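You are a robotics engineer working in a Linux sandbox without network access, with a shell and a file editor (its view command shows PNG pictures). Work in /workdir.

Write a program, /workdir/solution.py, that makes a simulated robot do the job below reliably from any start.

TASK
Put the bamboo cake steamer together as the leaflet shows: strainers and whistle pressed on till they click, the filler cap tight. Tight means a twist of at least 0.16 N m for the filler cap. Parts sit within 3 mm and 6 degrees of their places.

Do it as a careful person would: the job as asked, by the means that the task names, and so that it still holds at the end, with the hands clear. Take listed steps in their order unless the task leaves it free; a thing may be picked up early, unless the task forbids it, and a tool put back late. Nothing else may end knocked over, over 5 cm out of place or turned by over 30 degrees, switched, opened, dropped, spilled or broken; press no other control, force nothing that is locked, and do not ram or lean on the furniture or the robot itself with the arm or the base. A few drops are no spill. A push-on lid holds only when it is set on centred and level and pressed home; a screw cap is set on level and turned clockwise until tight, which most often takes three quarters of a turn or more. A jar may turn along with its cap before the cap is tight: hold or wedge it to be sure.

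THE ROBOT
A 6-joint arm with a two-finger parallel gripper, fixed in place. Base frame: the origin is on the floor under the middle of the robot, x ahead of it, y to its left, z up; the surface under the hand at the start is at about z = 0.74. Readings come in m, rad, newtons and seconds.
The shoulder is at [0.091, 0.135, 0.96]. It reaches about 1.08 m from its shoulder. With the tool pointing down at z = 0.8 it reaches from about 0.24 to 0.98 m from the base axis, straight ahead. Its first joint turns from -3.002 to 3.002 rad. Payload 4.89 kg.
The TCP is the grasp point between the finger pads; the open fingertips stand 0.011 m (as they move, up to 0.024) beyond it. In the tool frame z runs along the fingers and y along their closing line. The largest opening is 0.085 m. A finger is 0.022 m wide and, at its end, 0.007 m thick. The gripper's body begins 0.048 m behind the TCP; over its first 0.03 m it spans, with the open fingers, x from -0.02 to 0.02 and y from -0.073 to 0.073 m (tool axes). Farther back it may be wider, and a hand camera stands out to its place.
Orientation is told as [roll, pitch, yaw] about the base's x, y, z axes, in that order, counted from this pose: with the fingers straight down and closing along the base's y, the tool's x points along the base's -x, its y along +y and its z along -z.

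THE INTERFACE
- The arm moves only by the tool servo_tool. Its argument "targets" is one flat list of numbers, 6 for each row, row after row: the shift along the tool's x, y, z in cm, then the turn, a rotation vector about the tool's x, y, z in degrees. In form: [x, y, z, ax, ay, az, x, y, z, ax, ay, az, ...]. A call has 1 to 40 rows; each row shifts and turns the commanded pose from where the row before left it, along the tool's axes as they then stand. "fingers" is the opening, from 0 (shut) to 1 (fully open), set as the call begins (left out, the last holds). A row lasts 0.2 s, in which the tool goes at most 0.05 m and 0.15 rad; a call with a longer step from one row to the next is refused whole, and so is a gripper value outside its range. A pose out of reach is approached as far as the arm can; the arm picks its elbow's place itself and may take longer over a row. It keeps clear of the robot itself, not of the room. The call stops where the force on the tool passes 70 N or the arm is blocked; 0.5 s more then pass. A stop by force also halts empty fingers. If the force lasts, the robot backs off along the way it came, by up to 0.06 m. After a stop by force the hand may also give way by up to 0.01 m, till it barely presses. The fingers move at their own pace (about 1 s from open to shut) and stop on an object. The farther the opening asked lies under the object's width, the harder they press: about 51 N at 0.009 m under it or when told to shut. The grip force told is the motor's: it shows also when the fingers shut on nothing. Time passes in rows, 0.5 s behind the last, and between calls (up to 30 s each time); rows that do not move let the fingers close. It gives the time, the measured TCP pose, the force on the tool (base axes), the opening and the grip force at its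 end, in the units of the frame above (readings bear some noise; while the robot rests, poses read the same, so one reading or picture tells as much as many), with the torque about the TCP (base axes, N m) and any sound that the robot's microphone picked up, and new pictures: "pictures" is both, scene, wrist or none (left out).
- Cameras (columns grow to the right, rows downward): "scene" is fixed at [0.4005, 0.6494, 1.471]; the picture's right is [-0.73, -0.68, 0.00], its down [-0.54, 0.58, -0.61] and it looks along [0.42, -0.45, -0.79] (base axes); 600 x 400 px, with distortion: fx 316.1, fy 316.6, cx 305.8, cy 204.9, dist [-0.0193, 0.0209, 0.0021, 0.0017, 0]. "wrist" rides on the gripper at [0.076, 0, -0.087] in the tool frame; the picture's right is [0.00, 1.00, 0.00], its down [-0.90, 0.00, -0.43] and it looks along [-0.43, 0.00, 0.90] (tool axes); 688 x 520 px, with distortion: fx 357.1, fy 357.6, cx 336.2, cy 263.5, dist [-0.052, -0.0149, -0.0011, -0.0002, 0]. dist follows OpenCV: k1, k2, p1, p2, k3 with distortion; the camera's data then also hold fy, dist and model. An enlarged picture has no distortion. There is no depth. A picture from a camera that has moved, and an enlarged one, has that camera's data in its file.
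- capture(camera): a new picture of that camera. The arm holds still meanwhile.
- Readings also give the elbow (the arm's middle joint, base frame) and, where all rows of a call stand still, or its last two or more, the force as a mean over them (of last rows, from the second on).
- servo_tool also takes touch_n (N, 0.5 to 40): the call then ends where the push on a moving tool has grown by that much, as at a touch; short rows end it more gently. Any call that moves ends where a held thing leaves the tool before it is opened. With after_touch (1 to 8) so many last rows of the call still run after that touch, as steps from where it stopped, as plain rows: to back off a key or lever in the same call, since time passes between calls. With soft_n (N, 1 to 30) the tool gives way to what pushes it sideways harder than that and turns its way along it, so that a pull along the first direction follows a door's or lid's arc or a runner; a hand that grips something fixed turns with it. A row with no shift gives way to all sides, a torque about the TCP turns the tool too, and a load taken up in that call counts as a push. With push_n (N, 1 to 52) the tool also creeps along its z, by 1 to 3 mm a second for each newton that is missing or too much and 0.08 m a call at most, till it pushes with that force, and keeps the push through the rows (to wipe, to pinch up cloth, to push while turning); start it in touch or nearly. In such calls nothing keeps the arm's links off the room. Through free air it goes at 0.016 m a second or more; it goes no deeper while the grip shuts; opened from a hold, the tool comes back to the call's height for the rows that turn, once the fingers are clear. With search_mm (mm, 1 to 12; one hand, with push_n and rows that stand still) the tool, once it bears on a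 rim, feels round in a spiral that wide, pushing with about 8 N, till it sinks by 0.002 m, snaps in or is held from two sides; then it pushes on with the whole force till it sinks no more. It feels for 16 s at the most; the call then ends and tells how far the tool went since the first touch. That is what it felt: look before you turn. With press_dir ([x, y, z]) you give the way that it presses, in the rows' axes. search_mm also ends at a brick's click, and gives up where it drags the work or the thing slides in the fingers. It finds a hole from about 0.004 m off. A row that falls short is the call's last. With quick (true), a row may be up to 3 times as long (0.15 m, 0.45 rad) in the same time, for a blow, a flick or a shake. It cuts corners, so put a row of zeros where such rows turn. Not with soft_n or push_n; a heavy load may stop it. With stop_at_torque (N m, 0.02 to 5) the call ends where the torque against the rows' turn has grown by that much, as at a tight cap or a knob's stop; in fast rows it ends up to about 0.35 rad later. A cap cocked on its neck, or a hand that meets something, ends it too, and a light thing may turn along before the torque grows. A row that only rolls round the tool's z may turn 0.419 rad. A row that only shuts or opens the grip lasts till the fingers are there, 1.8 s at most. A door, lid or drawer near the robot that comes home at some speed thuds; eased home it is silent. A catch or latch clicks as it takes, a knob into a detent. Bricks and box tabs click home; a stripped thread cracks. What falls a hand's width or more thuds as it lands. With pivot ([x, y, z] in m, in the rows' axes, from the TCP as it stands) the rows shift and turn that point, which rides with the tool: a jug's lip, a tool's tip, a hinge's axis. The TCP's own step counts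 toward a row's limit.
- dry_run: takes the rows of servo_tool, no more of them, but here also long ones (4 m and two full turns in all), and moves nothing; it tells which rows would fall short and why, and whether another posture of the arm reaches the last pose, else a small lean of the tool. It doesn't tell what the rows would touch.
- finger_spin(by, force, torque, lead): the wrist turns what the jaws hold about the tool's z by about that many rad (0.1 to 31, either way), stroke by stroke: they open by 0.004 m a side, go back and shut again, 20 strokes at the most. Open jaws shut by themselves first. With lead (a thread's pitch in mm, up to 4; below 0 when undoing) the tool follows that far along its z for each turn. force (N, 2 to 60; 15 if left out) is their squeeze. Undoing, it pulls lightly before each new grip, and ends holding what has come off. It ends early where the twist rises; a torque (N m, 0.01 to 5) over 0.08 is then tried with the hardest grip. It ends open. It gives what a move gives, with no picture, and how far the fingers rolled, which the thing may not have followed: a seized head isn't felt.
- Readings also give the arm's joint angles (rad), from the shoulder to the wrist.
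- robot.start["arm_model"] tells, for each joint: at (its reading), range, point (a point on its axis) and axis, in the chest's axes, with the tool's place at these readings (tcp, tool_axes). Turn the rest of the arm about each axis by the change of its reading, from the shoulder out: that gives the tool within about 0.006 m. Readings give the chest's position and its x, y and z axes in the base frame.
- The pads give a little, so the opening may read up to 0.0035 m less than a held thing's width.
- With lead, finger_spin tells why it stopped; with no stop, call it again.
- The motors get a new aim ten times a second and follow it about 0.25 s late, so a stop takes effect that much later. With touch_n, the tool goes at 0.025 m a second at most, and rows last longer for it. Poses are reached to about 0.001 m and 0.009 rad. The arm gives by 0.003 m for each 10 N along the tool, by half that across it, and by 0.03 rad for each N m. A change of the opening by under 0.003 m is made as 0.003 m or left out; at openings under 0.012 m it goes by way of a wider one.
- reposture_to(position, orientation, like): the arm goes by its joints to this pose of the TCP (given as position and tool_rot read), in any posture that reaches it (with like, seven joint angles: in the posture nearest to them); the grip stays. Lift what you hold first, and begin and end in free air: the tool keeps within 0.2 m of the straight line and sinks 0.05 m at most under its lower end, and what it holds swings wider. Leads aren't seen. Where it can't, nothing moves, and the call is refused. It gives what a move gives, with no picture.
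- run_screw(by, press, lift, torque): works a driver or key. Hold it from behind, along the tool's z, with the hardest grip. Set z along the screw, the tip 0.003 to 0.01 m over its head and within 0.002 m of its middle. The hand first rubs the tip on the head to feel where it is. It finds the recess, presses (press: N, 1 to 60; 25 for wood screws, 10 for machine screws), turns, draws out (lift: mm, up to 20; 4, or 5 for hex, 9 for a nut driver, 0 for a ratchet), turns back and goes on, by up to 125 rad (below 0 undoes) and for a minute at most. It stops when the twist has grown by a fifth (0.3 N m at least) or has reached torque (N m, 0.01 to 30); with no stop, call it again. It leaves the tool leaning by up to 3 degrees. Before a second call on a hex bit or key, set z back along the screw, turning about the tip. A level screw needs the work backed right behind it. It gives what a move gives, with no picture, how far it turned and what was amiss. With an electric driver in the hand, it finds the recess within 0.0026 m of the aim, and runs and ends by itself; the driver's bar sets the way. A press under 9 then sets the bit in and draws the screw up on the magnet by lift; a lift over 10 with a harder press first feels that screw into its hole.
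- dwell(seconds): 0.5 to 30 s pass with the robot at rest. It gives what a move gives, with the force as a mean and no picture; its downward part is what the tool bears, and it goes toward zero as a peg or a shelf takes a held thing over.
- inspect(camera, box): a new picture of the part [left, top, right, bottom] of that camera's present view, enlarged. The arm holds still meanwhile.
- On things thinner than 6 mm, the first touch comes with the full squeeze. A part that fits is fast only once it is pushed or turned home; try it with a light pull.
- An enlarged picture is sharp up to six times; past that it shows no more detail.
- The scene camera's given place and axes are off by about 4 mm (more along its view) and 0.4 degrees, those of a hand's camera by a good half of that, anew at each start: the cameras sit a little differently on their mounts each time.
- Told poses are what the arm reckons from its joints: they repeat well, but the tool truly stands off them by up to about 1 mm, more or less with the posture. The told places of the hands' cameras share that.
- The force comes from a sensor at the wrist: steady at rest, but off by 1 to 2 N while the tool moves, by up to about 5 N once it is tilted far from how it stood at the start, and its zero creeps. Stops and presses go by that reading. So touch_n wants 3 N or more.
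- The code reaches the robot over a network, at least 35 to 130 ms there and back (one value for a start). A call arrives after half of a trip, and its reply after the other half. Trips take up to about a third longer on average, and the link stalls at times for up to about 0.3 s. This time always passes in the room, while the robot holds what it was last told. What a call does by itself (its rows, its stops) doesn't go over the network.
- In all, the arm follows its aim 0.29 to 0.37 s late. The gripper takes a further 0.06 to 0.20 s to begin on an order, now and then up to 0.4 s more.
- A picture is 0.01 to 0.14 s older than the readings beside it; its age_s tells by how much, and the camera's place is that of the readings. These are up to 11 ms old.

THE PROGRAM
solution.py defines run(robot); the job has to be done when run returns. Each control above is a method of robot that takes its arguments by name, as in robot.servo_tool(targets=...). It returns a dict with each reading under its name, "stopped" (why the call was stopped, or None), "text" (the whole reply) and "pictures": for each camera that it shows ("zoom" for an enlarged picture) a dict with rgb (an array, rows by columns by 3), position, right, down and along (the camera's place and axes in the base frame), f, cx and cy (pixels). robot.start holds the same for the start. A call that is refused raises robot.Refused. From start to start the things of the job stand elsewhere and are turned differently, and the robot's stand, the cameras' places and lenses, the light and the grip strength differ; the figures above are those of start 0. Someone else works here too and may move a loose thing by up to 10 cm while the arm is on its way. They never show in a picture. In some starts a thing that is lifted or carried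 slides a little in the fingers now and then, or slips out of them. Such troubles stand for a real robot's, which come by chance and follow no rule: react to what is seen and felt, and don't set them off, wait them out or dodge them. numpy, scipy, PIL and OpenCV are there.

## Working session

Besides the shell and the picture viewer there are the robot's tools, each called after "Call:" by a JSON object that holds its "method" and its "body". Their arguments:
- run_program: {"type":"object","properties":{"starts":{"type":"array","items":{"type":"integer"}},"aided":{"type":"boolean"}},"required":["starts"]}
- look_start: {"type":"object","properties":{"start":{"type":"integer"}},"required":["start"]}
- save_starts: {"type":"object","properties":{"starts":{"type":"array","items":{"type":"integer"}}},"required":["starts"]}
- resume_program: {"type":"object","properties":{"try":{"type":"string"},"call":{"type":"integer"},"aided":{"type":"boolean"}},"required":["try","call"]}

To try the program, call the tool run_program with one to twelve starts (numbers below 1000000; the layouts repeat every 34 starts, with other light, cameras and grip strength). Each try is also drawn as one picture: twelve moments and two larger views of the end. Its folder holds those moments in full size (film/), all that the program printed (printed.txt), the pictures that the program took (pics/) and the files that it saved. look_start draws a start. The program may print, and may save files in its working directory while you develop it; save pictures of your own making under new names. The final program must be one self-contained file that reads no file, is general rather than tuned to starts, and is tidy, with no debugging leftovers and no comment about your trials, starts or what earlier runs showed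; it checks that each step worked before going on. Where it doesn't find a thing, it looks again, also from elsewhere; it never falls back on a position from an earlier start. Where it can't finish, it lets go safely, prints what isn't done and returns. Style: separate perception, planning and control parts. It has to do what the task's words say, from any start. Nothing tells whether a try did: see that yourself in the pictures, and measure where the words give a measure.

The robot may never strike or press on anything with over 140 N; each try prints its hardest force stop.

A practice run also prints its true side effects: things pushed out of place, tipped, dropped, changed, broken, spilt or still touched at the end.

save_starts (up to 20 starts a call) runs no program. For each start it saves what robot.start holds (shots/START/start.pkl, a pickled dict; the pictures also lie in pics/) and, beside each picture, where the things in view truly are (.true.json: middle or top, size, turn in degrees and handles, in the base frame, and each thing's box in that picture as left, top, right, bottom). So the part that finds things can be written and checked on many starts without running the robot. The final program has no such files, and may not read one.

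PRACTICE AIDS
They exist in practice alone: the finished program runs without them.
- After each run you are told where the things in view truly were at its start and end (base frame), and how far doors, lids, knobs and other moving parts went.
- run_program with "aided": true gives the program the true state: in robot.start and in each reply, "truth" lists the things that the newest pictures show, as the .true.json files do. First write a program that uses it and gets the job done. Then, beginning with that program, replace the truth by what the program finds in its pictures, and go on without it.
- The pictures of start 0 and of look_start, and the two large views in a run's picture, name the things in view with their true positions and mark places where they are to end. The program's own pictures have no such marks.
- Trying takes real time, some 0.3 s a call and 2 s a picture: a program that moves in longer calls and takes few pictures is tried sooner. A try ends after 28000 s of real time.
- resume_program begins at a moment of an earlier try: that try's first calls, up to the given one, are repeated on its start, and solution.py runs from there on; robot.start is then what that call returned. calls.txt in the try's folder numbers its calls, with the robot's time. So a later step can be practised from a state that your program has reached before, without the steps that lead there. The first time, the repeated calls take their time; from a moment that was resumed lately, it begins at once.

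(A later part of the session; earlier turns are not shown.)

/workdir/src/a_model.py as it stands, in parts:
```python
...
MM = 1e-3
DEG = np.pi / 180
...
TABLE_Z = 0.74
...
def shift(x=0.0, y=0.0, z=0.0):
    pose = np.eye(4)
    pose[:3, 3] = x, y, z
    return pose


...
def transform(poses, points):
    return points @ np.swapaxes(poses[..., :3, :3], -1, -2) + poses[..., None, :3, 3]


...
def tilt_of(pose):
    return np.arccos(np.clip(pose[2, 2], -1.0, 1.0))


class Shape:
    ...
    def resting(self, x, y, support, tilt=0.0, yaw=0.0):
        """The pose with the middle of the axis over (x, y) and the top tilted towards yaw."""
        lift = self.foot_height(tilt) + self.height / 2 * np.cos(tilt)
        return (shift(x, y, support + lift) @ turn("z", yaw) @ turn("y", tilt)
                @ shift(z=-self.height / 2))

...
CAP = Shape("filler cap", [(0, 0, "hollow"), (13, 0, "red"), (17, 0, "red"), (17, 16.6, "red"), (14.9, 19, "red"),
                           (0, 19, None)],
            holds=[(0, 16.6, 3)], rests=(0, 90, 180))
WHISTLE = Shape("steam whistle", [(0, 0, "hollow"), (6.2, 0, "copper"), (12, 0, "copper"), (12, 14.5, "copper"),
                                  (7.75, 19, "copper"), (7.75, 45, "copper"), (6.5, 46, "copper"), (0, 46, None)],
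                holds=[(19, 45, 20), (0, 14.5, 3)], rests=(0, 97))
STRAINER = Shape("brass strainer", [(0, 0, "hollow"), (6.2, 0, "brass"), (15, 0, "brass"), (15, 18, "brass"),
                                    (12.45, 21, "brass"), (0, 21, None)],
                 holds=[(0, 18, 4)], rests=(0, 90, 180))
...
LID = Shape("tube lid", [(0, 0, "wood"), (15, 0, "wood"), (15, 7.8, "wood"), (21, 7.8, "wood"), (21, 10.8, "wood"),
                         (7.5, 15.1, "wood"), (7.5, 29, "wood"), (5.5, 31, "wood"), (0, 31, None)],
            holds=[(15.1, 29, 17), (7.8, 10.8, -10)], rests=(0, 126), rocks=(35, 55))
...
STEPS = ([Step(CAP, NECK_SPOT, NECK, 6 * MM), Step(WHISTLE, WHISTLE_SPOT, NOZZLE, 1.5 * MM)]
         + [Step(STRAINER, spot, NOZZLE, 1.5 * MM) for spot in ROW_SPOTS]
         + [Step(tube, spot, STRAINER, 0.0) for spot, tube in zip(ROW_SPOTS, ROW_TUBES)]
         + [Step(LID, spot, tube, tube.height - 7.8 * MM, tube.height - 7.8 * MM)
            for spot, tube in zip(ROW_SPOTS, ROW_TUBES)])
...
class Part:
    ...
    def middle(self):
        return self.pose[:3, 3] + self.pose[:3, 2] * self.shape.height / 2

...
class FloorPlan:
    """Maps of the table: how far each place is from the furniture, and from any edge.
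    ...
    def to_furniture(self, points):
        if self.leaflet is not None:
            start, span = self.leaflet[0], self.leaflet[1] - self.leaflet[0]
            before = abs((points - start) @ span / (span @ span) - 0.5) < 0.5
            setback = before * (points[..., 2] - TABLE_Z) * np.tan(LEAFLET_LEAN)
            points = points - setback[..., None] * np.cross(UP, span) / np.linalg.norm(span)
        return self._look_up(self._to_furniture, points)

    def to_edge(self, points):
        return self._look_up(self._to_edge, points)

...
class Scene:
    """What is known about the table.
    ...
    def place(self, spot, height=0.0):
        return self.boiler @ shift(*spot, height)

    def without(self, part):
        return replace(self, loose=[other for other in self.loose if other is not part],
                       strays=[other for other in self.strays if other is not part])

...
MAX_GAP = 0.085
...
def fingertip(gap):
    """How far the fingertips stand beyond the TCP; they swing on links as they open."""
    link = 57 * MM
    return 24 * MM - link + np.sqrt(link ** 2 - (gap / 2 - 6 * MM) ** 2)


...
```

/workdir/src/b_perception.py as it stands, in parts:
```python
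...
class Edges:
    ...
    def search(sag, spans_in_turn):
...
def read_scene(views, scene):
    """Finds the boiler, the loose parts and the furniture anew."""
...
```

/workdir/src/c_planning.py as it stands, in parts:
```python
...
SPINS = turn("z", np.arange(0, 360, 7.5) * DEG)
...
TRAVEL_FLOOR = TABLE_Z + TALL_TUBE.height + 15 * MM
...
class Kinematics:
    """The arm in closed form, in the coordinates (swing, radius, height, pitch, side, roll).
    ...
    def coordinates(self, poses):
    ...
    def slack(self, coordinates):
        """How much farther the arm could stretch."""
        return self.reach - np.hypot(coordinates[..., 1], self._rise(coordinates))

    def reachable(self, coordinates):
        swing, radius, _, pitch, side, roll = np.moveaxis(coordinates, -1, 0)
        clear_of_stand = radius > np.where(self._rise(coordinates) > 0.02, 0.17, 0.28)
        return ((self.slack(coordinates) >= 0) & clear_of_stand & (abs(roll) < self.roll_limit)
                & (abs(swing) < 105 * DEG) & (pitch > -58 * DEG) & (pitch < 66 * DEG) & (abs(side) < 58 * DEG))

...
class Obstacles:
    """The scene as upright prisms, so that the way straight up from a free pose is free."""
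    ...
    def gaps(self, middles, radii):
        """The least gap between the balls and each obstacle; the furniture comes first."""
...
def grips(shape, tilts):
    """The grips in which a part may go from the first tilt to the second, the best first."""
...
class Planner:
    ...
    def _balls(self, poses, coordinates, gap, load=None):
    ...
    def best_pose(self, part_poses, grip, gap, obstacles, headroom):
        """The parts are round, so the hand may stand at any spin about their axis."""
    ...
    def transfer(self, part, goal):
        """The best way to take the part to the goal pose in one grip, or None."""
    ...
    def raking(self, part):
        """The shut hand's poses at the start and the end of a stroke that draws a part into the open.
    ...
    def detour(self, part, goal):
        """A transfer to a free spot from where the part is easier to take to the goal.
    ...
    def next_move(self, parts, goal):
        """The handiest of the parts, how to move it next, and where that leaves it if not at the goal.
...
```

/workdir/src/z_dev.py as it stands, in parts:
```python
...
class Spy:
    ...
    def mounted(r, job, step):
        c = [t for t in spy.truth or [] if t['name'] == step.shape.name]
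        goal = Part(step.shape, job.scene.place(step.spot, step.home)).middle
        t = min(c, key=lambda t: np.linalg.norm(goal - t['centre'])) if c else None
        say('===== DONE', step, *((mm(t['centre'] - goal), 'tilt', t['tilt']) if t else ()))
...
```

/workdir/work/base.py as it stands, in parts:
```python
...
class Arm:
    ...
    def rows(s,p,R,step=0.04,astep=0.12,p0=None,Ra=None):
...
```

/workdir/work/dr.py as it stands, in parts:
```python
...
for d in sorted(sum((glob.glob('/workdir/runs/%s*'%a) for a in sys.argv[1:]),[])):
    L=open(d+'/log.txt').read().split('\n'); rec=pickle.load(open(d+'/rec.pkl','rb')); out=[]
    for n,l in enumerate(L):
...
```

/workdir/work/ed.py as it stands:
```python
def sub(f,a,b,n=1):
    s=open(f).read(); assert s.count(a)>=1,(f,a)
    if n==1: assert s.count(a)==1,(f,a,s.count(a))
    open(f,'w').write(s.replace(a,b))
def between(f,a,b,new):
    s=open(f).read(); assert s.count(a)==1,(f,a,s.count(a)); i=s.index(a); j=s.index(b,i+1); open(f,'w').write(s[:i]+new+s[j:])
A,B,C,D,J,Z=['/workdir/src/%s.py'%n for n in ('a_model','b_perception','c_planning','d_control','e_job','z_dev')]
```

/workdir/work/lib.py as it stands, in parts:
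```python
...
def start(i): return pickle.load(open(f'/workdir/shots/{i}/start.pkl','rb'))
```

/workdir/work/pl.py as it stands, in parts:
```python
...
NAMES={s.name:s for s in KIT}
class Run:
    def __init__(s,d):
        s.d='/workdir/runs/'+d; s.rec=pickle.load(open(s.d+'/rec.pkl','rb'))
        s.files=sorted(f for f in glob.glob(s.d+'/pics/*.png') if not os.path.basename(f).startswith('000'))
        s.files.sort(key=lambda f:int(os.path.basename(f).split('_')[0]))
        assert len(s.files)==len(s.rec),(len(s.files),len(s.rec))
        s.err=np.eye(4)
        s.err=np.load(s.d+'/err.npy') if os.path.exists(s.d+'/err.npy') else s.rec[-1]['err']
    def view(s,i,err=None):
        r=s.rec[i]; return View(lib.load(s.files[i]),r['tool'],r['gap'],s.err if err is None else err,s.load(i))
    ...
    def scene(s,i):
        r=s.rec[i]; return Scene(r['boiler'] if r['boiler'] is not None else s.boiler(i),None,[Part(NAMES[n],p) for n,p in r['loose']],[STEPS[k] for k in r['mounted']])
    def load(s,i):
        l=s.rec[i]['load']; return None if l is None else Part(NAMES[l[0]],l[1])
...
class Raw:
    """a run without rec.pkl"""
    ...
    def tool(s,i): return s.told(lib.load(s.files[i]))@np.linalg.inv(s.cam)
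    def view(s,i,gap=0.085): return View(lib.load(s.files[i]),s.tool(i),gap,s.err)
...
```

View /workdir/work/a.png

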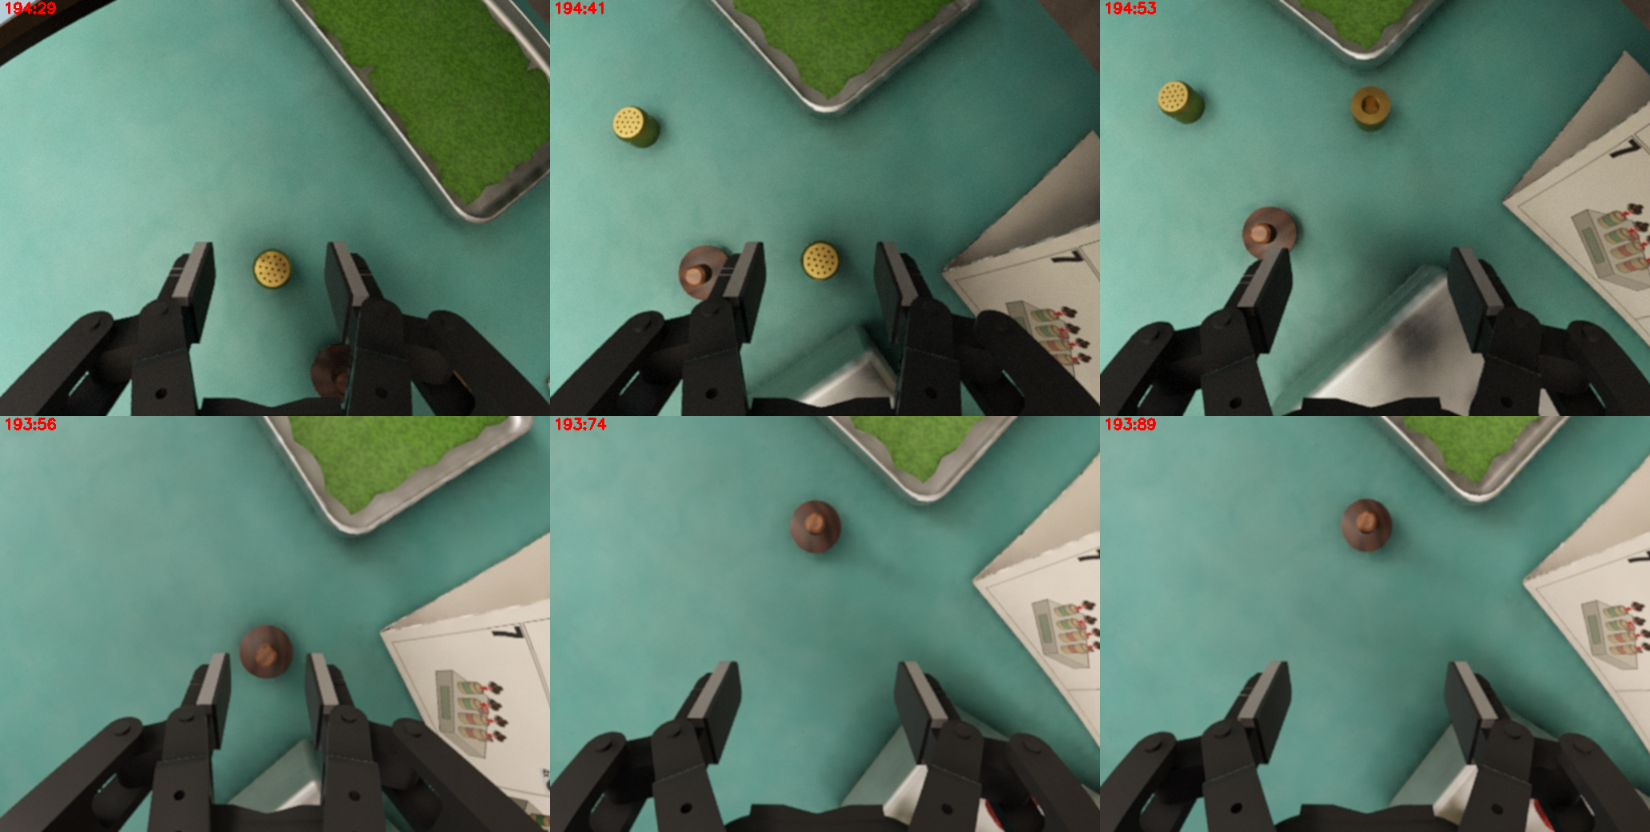

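```bash
cd /workdir/work && cat > t23.py <<'E'
from pl import *
def build(d,n,upto):
    R=Raw(d); V=[R.view(i) for i in range(n)]; sc=Scene(); read_scene(V,sc); return sc
out={}
for d,k in (('020_start193',23),('020_start194',24)):
    sc=build(d,17,0); f=sc.floor_plan
    out[k]=(sc.boiler,[(p.shape.name,p.pose) for p in sc.loose],f.furniture,f._to_edge>0,f.leaflet)
pickle.dump(out,open('far.pkl','wb'))
E
python3 t23.py; cat > far.py <<'E'
from pl import *
D=pickle.load(open('/workdir/work/far.pkl','rb'))
def case(k):
    b,loose,furn,table,leaf=D[k]
    sc=Scene(b,FloorPlan(table,furn,leaf,True),[Part(NAMES[n],p) for n,p in loose])
    if k==23:
        sc.loose=[Part(LID,LID.resting(0.83,0.683,TABLE_Z))]; sc.mounted=STEPS[:13]; parts=sc.loose; step=STEPS[13]
    else:
        sc.loose=[p for p in sc.loose if p.shape not in (CAP,WHISTLE,STRAINER)]; sc.mounted=STEPS[:4]; step=STEPS[4]
        parts=[Part(STRAINER,STRAINER.resting(1.132,-0.039,TABLE_Z)),Part(STRAINER,STRAINER.resting(1.121,-0.195,TABLE_Z,np.pi))]; sc.loose+=parts
    return Planner(Kinematics(lib.start(k)),sc),parts,step
E
cat > t24.py <<'E'
from far import *
for k in (23,24):
    P,parts,step=case(k); K=P.kinematics; sc=P.scene
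    for part in parts:
        print(k,part.shape.name,'base',K.base,'span %.3f'%np.linalg.norm(part.middle[:2]-K.base[:2]),'to furn',sc.floor_plan.to_furniture(part.middle))
        ob=Obstacles(sc.without(part)); t=round(tilt_of(part.pose),2)
        for g in grips(part.shape,(t,t)):
            poses=part.pose@SPINS@g.pose; co=K.coordinates(poses); ok=K.reachable(co); ok2=ok&K.reachable(co+[0,0,0.095,0,0,0])
            s='slack %.4f'%K.slack(co).max()
            if ok2.any():
                m,r=P._balls(poses[ok2],co[ok2],g.width+.011); gp=ob.gaps(m,r); b=np.argmax(gp.min(axis=1)); s+=' best gap %.3f by %d floor %.4f'%(gp[b].min(),gp[b].argmin(),(m[b,:,2]-r).min())
            l=np.arccos(-poses[0,2,2])/DEG
            if l>24: print('  lean %.0f'%l,'w %.0f'%(g.width*1e3),'cost %.1f'%g.cost,ok.sum(),ok2.sum(),s)
        try:
            a,b=P.raking(part); print('  rake tip',transform(a,np.array([[0,0,fingertip(0)]]))[0]-part.middle,(b-a)[:3,3],K.coordinates(a)[3:]/DEG)
        except Setback as e: print(e)
E
python3 t24.py
```

```text
23 tube lid base [0.06 0.   0.96] span 1.029 to furn 0.076000005
  lean 25 w 15 cost 1.8 0 0 slack -0.0189
  lean 25 w 15 cost 1.8 0 0 slack -0.0189
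  lean 30 w 15 cost 2.0 0 0 slack -0.0020
  lean 30 w 15 cost 2.0 0 0 slack -0.0020
  lean 35 w 15 cost 2.2 7 6 slack 0.0128 best gap -0.014 by 20 floor 0.7575
  lean 35 w 15 cost 2.2 5 4 slack 0.0128 best gap -0.014 by 20 floor 0.7575
  lean 40 w 15 cost 2.3 9 9 slack 0.0249 best gap -0.029 by 15 floor 0.7575
  lean 40 w 15 cost 2.3 7 7 slack 0.0249 best gap -0.029 by 15 floor 0.7575
  lean 45 w 15 cost 2.5 11 11 slack 0.0350 best gap -0.013 by 15 floor 0.7577
  lean 45 w 15 cost 2.5 9 9 slack 0.0350 best gap -0.013 by 15 floor 0.7577
  lean 50 w 15 cost 2.7 11 11 slack 0.0425 best gap -0.008 by 15 floor 0.7537
  lean 50 w 15 cost 2.7 8 8 slack 0.0425 best gap -0.008 by 15 floor 0.7575
  lean 55 w 15 cost 2.9 11 11 slack 0.0472 best gap -0.028 by 1 floor 0.7415
  lean 55 w 15 cost 2.9 7 7 slack 0.0472 best gap -0.028 by 1 floor 0.7461
  lean 60 w 15 cost 3.0 11 11 slack 0.0484 best gap -0.024 by 1 floor 0.7180
  lean 60 w 15 cost 3.0 7 7 slack 0.0484 best gap -0.024 by 1 floor 0.7180
  rake tip [-0.0001  0.0039  0.0086] [-0.0277 -0.0115  0.    ] [ 29.426    6.1212 -10.705 ]
24 brass strainer base [0.0599 0.     0.9601] span 1.073 to furn 0.109513186
  lean 25 w 30 cost 1.6 0 0 slack -0.0634
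  lean 25 w 30 cost 1.6 0 0 slack -0.0634
  lean 30 w 30 cost 1.8 0 0 slack -0.0468
  lean 30 w 30 cost 1.8 0 0 slack -0.0468
  lean 35 w 30 cost 1.9 0 0 slack -0.0323
  lean 35 w 30 cost 1.9 0 0 slack -0.0323
  lean 40 w 30 cost 2.1 0 0 slack -0.0201
  lean 40 w 30 cost 2.1 0 0 slack -0.0201
  lean 45 w 30 cost 2.3 0 0 slack -0.0108
  lean 45 w 30 cost 2.3 0 0 slack -0.0108
  lean 50 w 30 cost 2.5 0 0 slack -0.0036
  lean 50 w 30 cost 2.5 0 0 slack -0.0036
  lean 55 w 30 cost 2.6 1 1 slack 0.0009 best gap -0.056 by 11 floor 0.7251
  lean 55 w 30 cost 2.6 0 0 slack 0.0009
  lean 60 w 30 cost 2.8 3 3 slack 0.0021 best gap -0.051 by 11 floor 0.6979
  lean 60 w 30 cost 2.8 1 1 slack 0.0021 best gap -0.062 by 1 floor 0.7004
there is no way to get at the brass strainer
24 brass strainer base [0.0599 0.     0.9601] span 1.079 to furn 0.0495752
  lean 25 w 30 cost 1.3 0 0 slack -0.0696
  lean 25 w 30 cost 1.3 0 0 slack -0.0696
  lean 30 w 30 cost 1.5 0 0 slack -0.0530
  lean 30 w 30 cost 1.5 0 0 slack -0.0530
  lean 35 w 30 cost 1.6 0 0 slack -0.0385
  lean 35 w 30 cost 1.6 0 0 slack -0.0385
  lean 40 w 30 cost 1.8 0 0 slack -0.0263
  lean 40 w 30 cost 1.8 0 0 slack -0.0263
  lean 45 w 30 cost 2.0 0 0 slack -0.0170
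  lean 45 w 30 cost 2.0 0 0 slack -0.0170
  lean 50 w 30 cost 2.2 0 0 slack -0.0099
  lean 50 w 30 cost 2.2 0 0 slack -0.0099
  lean 55 w 30 cost 2.3 0 0 slack -0.0059
  lean 55 w 30 cost 2.3 0 0 slack -0.0059
  lean 60 w 30 cost 2.5 0 0 slack -0.0042
  lean 60 w 30 cost 2.5 0 0 slack -0.0042
there is no way to get at the brass strainer
```

```bash
cd /workdir/work && cat dr.py | head -30; cat > t25.py <<'E'
from pl import *
import re,collections
stat=collections.defaultdict(lambda:[0,0]); rows=[]
for d in sorted(os.listdir('/workdir/runs')):
    p='/workdir/runs/'+d
    if d[:3]<'008' or not os.path.exists(p+'/rec.pkl') or not os.path.exists(p+'/log.txt'): continue
    rec=pickle.load(open(p+'/rec.pkl','rb')); L=open(p+'/log.txt').read().splitlines(); last=None
    for j,l in enumerate(L):
        m=re.match(r'\d+ PIC (\d+) find_again',l)
        if m: last=int(m.group(1))
        if 'set_fingers<pick_up' in l and "'fingers': 0.0" in l and last is not None:
            gap=float(re.search(r'gap ([-\d.]+)',l).group(1))
            if gap<0.005: continue
            T=rec[last]['tool']; lean=np.arccos(-T[2,2])/DEG
            seg=[]
            for l2 in L[j+1:j+40]:
                if 'let_go' in l2 or 'DROP' in l2: break
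                seg.append(l2)
                if '!!!!!' in l2: break
            slip=bool(seg) and 'slipped' in seg[-1]
            key=(round(gap*1000/3)*3,'lean<20' if lean<20 else 'lean<40' if lean<40 else 'steep')
            stat[key][0]+=1; stat[key][1]+=slip
            if slip:
                pos=np.array(re.search(r'p \[([^]]*)\]',l).group(1).split(),float)
                first=[s for s in seg if 'gap' in s and float(re.search(r'gap ([-\d.]+)',s).group(1))<gap-0.004]
                rows.append((d,round(gap*1000),round(lean),len(seg),re.sub(r'\s+',' ',(first or seg)[0])[:60]))
for k in sorted(stat): print(k,stat[k])
for r in rows: print(*r)
E
python3 t25.py
```

```text
import re,glob,sys,pickle,numpy as np
for d in sorted(sum((glob.glob('/workdir/runs/%s*'%a) for a in sys.argv[1:]),[])):
    L=open(d+'/log.txt').read().split('\n'); rec=pickle.load(open(d+'/rec.pkl','rb')); out=[]
    for n,l in enumerate(L):
        m=re.match(r'!!!!! .*: the (.*) has slipped',l)
        if not m: continue
        pics=[int(x.split()[2]) for x in L[:n] if ' PIC ' in x]; k=pics[-1]; mine=any('DROP' in x for x in L[n-6:n])
        before=[t['centre'] for r in rec[:k+1] for t in r['truth'] or [] if t['name']==m[1]]
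        p=[np.array(list(map(float,re.search(r'p \[(.*?)\]',x)[1].split()))) for x in L[n-6:n] if ' p [' in x][-1]
        new=[t for r in rec[k+1:k+10] for t in r['truth'] or [] if t['name']==m[1] and min(np.linalg.norm(np.array(t['centre'])-b) for b in before)>0.004]
        t=new[-1] if new else None
        out.append('%s%s '%('' if mine else '*',m[1].split()[-1][:5] if 'tube' not in m[1][-4:] else m[1][:5])+('?' if t is None else 't%d z%d d%d'%(t['tilt'],t['centre'][2]*1000-740,100*np.linalg.norm(t['centre'][:2]-p[:2]))))
    print(d[-2:],' | '.join(out))
(15, 'lean<20') [140, 7]
(15, 'lean<40') [12, 2]
(15, 'steep') [52, 4]
(21, 'lean<20') [1, 0]
(24, 'lean<20') [8, 3]
(24, 'steep') [1, 0]
(30, 'lean<20') [107, 3]
(30, 'lean<40') [16, 1]
(30, 'steep') [87, 4]
(33, 'lean<20') [50, 0]
(33, 'lean<40') [5, 1]
(33, 'steep') [49, 1]
(39, 'lean<20') [4, 0]
(39, 'lean<40') [3, 0]
(39, 'steep') [6, 0]
(42, 'lean<20') [98, 2]
(42, 'lean<40') [20, 1]
(42, 'steep') [49, 3]
(45, 'lean<20') [1, 0]
(57, 'lean<40') [1, 1]
012_start18 16 42 3 158 t354 travel<look_at<slide_on 26 p [0.5873 0.2945 0.8835]
012_start19 42 25 3 402 t934 travel<look_at<slide_on 26 p [0.7243 0.5731 0.9364]
014_start27 24 3 2 157 t368 slide<pick_up<fetch 7 p [0.647 0.0358 0.8278] F [0.
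014_start27 24 18 2 195 t454 slide<pick_up<fetch 7 p [ 0.5964 -0.0688 0.8486] F 
014_start27 16 57 3 251 t594 travel<look_at<slide_on 33 p [ 0.6728 -0.0163 0.905
014_start27 30 0 2 393 t892 slide<pick_up<fetch 6 p [0.8735 0.1149 0.8442] F [-
014_start27 30 10 2 503 t1125 slide<pick_up<fetch 6 p [0.5699 0.0607 0.8379] F [
014_start27 30 25 2 562 t1256 slide<pick_up<fetch 6 p [0.7071 0.7019 0.8451] F [
016_start112 42 55 3 166 t399 travel<put_down<scatter 38 p [1.0014 0.0266 0.9164]
016_start113 30 50 3 74 t188 travel<put_down<scatter 31 p [0.5059 0.6303 0.9004] 
016_start113 16 37 3 325 t811 travel<look_at<slide_on 36 p [ 0.6283 -0.0017 0.905
016_start114 34 30 9 80 t193 slide<put_down<scatter 4 p [0.6991 0.1269 0.7986] F 
016_start117 41 60 3 139 t369 travel<put_down<scatter 38 p [0.7025 0.0089 0.8809]
016_start117 34 60 3 444 t1040 travel<put_down<fetch 28 p [0.5593 0.0751 0.8664] 
016_start117 16 57 2 563 t1317 slide<pick_up<fetch 7 p [0.4307 0.2276 0.8357] F [
016_start117 16 37 2 611 t1418 slide<pick_up<fetch 7 p [0.4248 0.2403 0.8291] F [
016_start117 29 60 3 926 t2184 travel<look_at<slide_on 32 p [ 0.5665 -0.1232 0.88
016_start118 30 60 2 85 t220 slide<pick_up<scatter 6 p [0.713 0.1031 0.8339] F [ 
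016_start118 16 2 3 296 t702 travel<put_down<fetch 27 p [0.8021 0.2973 0.8871] F
016_start118 24 8 2 358 t822 slide<pick_up<fetch 7 p [0.7725 0.296 0.8467] F [ 0
016_start118 16 57 3 420 t970 travel<look_at<slide_on 28 p [0.6373 0.1195 0.9067]
016_start118 15 0 3 1081 t2378 travel<look_at<slide_on 23 p [0.4927 0.13 0.943 ]
018_start160 30 0 3 354 t863 travel<look_at<slide_on 21 p [ 0.7906 -0.1616 0.894
018_start160 41 0 3 528 t1244 travel<look_at<slide_on 22 p [ 0.8397 -0.1468 0.91
018_start160 42 0 3 642 t1544 travel<look_at<slide_on 22 p [ 0.8432 -0.0697 0.98
018_start160 14 0 2 744 t1780 slide<pick_up<fetch 6 p [ 0.6687 -0.4488 0.8562] F
018_start160 15 20 2 831 t1979 slide<pick_up<fetch 6 p [ 1.0267 -0.1173 0.861 ] F
018_start160 41 56 3 928 t2199 travel<put_down<fetch 34 p [ 0.4508 -0.5131 0.8847
019_start163 56 30 3 517 t1095 travel<put_down<fetch 34 p [ 0.6062 -0.0074 0.8972
019_start163 15 0 3 1049 t2180 travel<look_at<slide_on 35 p [0.6988 0.0533 0.992
019_start166 30 60 2 369 t813 slide<pick_up<fetch 7 p [0.6082 0.7097 0.8206] F [ 
019_start166 14 0 2 743 t1629 slide<pick_up<fetch 6 p [0.6968 0.0246 0.8563] F [
019_start166 15 0 3 902 t1951 travel<look_at<slide_on 24 p [0.5333 0.3236 0.9616
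```

```bash
cd /workdir/work && cat > t26.py <<'E'
from pl import *
from multiprocessing import Pool
cv2.setNumThreads(1)
runs={}
for d in sorted(os.listdir('/workdir/runs')):
    if d[:3]>='012' and len(glob.glob('/workdir/runs/%s/pics/*.png'%d))>20: runs[int(d.split('start')[1])%34]=d
def one(k):
    R=Raw(runs[k]); V=[R.view(i) for i in range(20)]
    n=next(i for i,v in enumerate(V) if v.tool[2,3]<1.14); sc=Scene(); read_scene(V[:n+6],sc); f=sc.floor_plan
    print(k,runs[k],n,len(sc.loose),f.leaflet is not None,flush=True)
    return k,(sc.boiler,[(p.shape.name,p.pose) for p in sc.loose],f.furniture,f._to_edge>0,f.leaflet)
with Pool(2) as p: out=dict(p.map(one,sorted(runs),1))
pickle.dump(out,open('all.pkl','wb'))
E
time python3 t26.py | sort -n | tr '\n' ';'
```

```text
0 015_start34 10 14 True;1 015_start35 8 14 True;2 017_start138 11 14 True;3 015_start37 8 14 True;4 015_start38 8 14 True;5 015_start39 9 14 True;6 015_start40 8 14 True;7 015_start41 8 14 True;8 015_start42 8 14 True;9 015_start43 9 14 True;10 017_start146 10 14 True;11 017_start147 10 14 True;12 017_start148 11 14 True;13 017_start149 10 14 True;14 017_start150 10 14 True;15 017_start151 10 14 True;16 017_start152 12 14 True;17 017_start153 11 14 True;18 017_start154 11 14 True;19 020_start189 11 14 True;20 020_start190 13 14 True;21 020_start191 11 14 True;22 020_start192 10 14 True;23 020_start193 10 14 True;24 020_start194 10 14 True;25 020_start195 11 14 True;26 020_start196 13 14 True;27 020_start197 11 14 True;28 020_start198 11 14 True;29 020_start199 11 14 True;30 020_start200 11 14 True;31 014_start31 9 14 True;32 014_start32 8 14 True;33 014_start33 8 14 True;
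real	5m57.986s
user	11m47.185s
sys	0m2.059s
```

```bash
cd /workdir/work && ls -la all.pkl && cat > mc.py <<'E'
from pl import *
from multiprocessing import Pool
cv2.setNumThreads(1)
ALL=pickle.load(open('/workdir/work/all.pkl','rb'))
_c={}
def layout(k):
    if k not in _c:
        b,loose,furn,table,leaf=ALL[k]; _c[k]=b,loose,FloorPlan(table,furn,leaf,True),Kinematics(lib.start(k))
    b,loose,f,K=_c[k]
    return Planner(K,Scene(b,f,[Part(NAMES[n],p) for n,p in loose]))
def displaced(k,per=12):
    """for each step: the part that would be taken, moved by up to 10 cm"""
    rnd=np.random.default_rng(k); P=layout(k); sc=P.scene; out=[]
    for n,step in enumerate(STEPS):
        goal=sc.place(step.spot,step.home)
        part,tr,rest=P.next_move([p for p in sc.loose if p.shape is step.shape],goal)
        sc.loose.remove(part); ob=Obstacles(sc); got=0
        for _ in range(100):
            if got==per: break
            a=rnd.uniform(0,6.283); r=rnd.uniform(0.04,0.10); q=Part(part.shape,shift(r*np.cos(a),r*np.sin(a))@part.pose)
            m=np.append(q.middle[:2],TABLE_Z)
            if ob.gaps(m[None,None],np.zeros(1)).min()<0.035 or sc.floor_plan.to_edge(m)<0.04: continue
            got+=1; out.append((k,n,q.pose,[(p.shape.name,p.pose) for p in sc.loose]))
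        sc.mounted.append(step)
    return out
def setup(c):
    k,n,pose,loose=c; P=layout(k); sc=P.scene; part=Part(STEPS[n].shape,pose)
    sc.loose=[Part(NAMES[a],b) for a,b in loose]+[part]; sc.mounted=STEPS[:n]
    return P,part,sc.place(STEPS[n].spot,STEPS[n].home)
def grippable(c):
    P,part,goal=setup(c)
    return P.transfer(part,goal) is not None or P.detour(part,goal)[0] is not None
def job(k):
    C=displaced(k); return [(c,grippable(c)) for c in C]
if __name__=='__main__':
    with Pool(2) as p: res=sum(p.map(job,range(34),1),[])
    bad=[c for c,g in res if not g]; pickle.dump(bad,open('bad.pkl','wb')); print(len(res),len(bad))
    for c in bad:
        P,part,goal=setup(c); print(c[0],STEPS[c[1]],'span %.3f furn %.3f'%(np.linalg.norm(part.middle[:2]-P.kinematics.base[:2]),P.scene.floor_plan.to_furniture(part.middle)),end=' | ')
E
time timeout 570 python3 mc.py | cut -c1-6000
```

```text
-rw-r--r-- 1 agent agent 15397223 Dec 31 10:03 all.pkl
real	9m30.009s
user	0m0.600s
sys	0m0.120s
```

```bash
cd /workdir/work && pgrep -af "mc.py" ; pkill -f "python3 mc.py"; python3 - <<'E'
from ed import *
between('mc.py','def grippable(c):','def job(k):','''def grippable(c):
    P,part,goal=setup(c); ob=Obstacles(P.scene.without(part)); t=round(tilt_of(part.pose),2)
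    return any(np.isfinite(P.best_pose([part.pose],g.pose,min(g.width+11*MM,MAX_GAP),ob,TRAVEL_FLOOR-TABLE_Z)[1]) for g in grips(part.shape,(t,t)))
''')
sub('mc.py','''        part,tr,rest=P.next_move([p for p in sc.loose if p.shape is step.shape],goal)
''','''        part=min([p for p in sc.loose if p.shape is step.shape],key=lambda p:np.linalg.norm(p.middle[:2]-P.kinematics.base[:2]))
''')
sub('mc.py','with Pool(2) as p: res=sum(p.map(job,range(34),1),[])','res=sum(map(job,range(34)),[])')
E
export OMP_NUM_THREADS=1 OPENBLAS_NUM_THREADS=1; time timeout 560 python3 mc.py > mc.out; cut -c1-5000 mc.out
```

```text
5707 113
1 brass strainer 4 span 1.113 furn 0.064 | 1 brass strainer 4 span 1.083 furn 0.049 | 1 brass strainer 4 span 1.061 furn 0.071 | 1 brass strainer 4 span 1.107 furn 0.072 | 1 brass strainer 4 span 1.073 furn 0.056 | 1 brass strainer 4 span 1.067 furn 0.065 | 1 brass strainer 4 span 1.019 furn 0.086 | 1 short bamboo tube 2 span 1.091 furn 0.088 | 1 short bamboo tube 2 span 1.122 furn 0.062 | 1 short bamboo tube 2 span 1.135 furn 0.048 | 1 short bamboo tube 2 span 1.085 furn 0.109 | 1 short bamboo tube 2 span 1.093 furn 0.085 | 1 short bamboo tube 2 span 1.121 furn 0.072 | 1 short bamboo tube 2 span 1.085 furn 0.102 | 1 short bamboo tube 2 span 1.063 furn 0.115 | 1 tube lid 4 span 1.012 furn 0.118 | 3 steam whistle span 0.863 furn 0.089 | 7 short bamboo tube 2 span 1.071 furn 0.105 | 7 short bamboo tube 2 span 1.048 furn 0.122 | 7 short bamboo tube 2 span 1.048 furn 0.102 | 8 brass strainer 4 span 1.054 furn 0.152 | 10 brass strainer 4 span 1.090 furn 0.058 | 10 brass strainer 4 span 1.098 furn 0.088 | 10 brass strainer 4 span 1.081 furn 0.070 | 10 brass strainer 4 span 1.115 furn 0.064 | 10 brass strainer 4 span 1.112 furn 0.064 | 10 brass strainer 4 span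 1.092 furn 0.081 | 10 brass strainer 4 span 1.097 furn 0.068 | 11 short bamboo tube 2 span 1.052 furn 0.106 | 11 short bamboo tube 2 span 1.078 furn 0.078 | 11 short bamboo tube 2 span 1.087 furn 0.088 | 11 short bamboo tube 2 span 1.088 furn 0.112 | 11 short bamboo tube 2 span 1.077 furn 0.136 | 11 short bamboo tube 2 span 1.053 furn 0.100 | 11 short bamboo tube 2 span 1.080 furn 0.103 | 11 short bamboo tube 2 span 1.073 furn 0.094 | 12 short bamboo tube 2 span 1.136 furn 0.086 | 12 short bamboo tube 2 span 1.069 furn 0.100 | 12 short bamboo tube 2 span 1.130 furn 0.072 | 12 short bamboo tube 2 span 1.132 furn 0.076 | 12 short bamboo tube 2 span 1.070 furn 0.072 | 13 short bamboo tube 2 span 1.056 furn 0.116 | 13 short bamboo tube 2 span 1.066 furn 0.095 | 13 short bamboo tube 2 span 1.078 furn 0.107 | 13 short bamboo tube 2 span 1.078 furn 0.091 | 13 tall bamboo tube 4 span 1.073 furn 0.111 | 14 brass strainer 4 span 1.052 furn 0.040 | 14 brass strainer 4 span 1.043 furn 0.056 | 14 brass strainer 4 span 1.037 furn 0.052 | 14 short bamboo tube 2 span 1.055 furn 0.072 | 14 short bamboo tube 2 span 1.068 furn 0.107 | 14 short bamboo tube 2 span 1.064 furn 0.126 | 14 short bamboo tube 2 span 1.100 furn 0.083 | 15 filler cap span 1.057 furn 0.062 | 17 filler cap span 1.047 furn 0.040 | 18 filler cap span 1.078 furn 0.101 | 18 filler cap span 1.083 furn 0.103 | 18 filler cap span 1.062 furn 0.123 | 18 filler cap span 1.049 furn 0.138 | 18 tube lid 4 span 1.102 furn 0.099 | 18 tube lid 4 span 1.142 furn 0.048 | 18 tube lid 4 span 1.116 furn 0.042 | 22 brass strainer 4 span 1.075 furn 0.073 | 22 brass strainer 4 span 1.048 furn 0.080 | 22 brass strainer 4 span 1.040 furn 0.068 | 22 tall bamboo tube 4 span 1.072 furn 0.081 | 22 tall bamboo tube 4 span 1.064 furn 0.098 | 22 tall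 bamboo tube 4 span 1.057 furn 0.080 | 22 tall bamboo tube 4 span 1.058 furn 0.040 | 22 tall bamboo tube 4 span 1.075 furn 0.046 | 22 tall bamboo tube 4 span 1.059 furn 0.073 | 22 tall bamboo tube 4 span 1.085 furn 0.074 | 23 short bamboo tube 2 span 1.063 furn 0.050 | 23 short bamboo tube 2 span 1.054 furn 0.052 | 23 short bamboo tube 2 span 1.050 furn 0.081 | 24 brass strainer 3 span 1.099 furn 0.055 | 24 brass strainer 3 span 1.051 furn 0.076 | 24 brass strainer 3 span 1.070 furn 0.043 | 24 brass strainer 3 span 1.031 furn 0.048 | 24 brass strainer 3 span 1.066 furn 0.058 | 24 brass strainer 3 span 1.054 furn 0.068 | 24 brass strainer 3 span 1.068 furn 0.074 | 24 brass strainer 3 span 1.072 furn 0.053 | 24 brass strainer 3 span 1.048 furn 0.082 | 24 brass strainer 3 span 1.053 furn 0.081 | 24 brass strainer 3 span 1.070 furn 0.046 | 24 brass strainer 4 span 1.100 furn 0.082 | 24 brass strainer 4 span 1.079 furn 0.097 | 24 brass strainer 4 span 1.080 furn 0.100 | 24 brass strainer 4 span 1.118 furn 0.071 | 24 brass strainer 4 span 1.083 furn 0.101 | 24 brass strainer 4 span 1.108 furn 0.067 | 24 brass strainer 4 span 1.100 furn 0.077 | 24 tube lid 4 span 1.016 furn 0.113 | 24 tube lid 4 span 1.049 furn 0.093 | 25 short bamboo tube 2 span 1.087 furn 0.094 | 25 short bamboo tube 2 span 1.087 furn 0.076 | 25 short bamboo tube 2 span 1.058 furn 0.056 | 27 brass strainer 4 span 1.008 furn 0.105 | 29 filler cap span 1.045 furn 0.058 | 29 filler cap span 1.041 furn 0.070 | 29 brass strainer 2 span 0.794 furn 0.088 | 30 filler cap span 0.977 furn 0.120 | 32 steam whistle span 0.962 furn 0.064 | 32 steam whistle span 0.955 furn 0.095 | 32 short bamboo tube 2 span 1.081 furn 0.050 | 32 short bamboo tube 2 span 1.041 furn 0.064 | 32 short bamboo tube 2 span 1.081 furn 0.060 | 32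 short bamboo tube 2 span 1.072 furn 0.072 | 32 short bamboo tube 2 span 1.092 furn 0.050 | 32 short bamboo tube 2 span 1.049 furn 0.108 | 32 short bamboo tube 2 span 1.086 furn 0.055 | 33 steam whistle span 0.723 furn 0.085 | 
real	0m26.967s
user	0m24.874s
sys	0m0.724s
```

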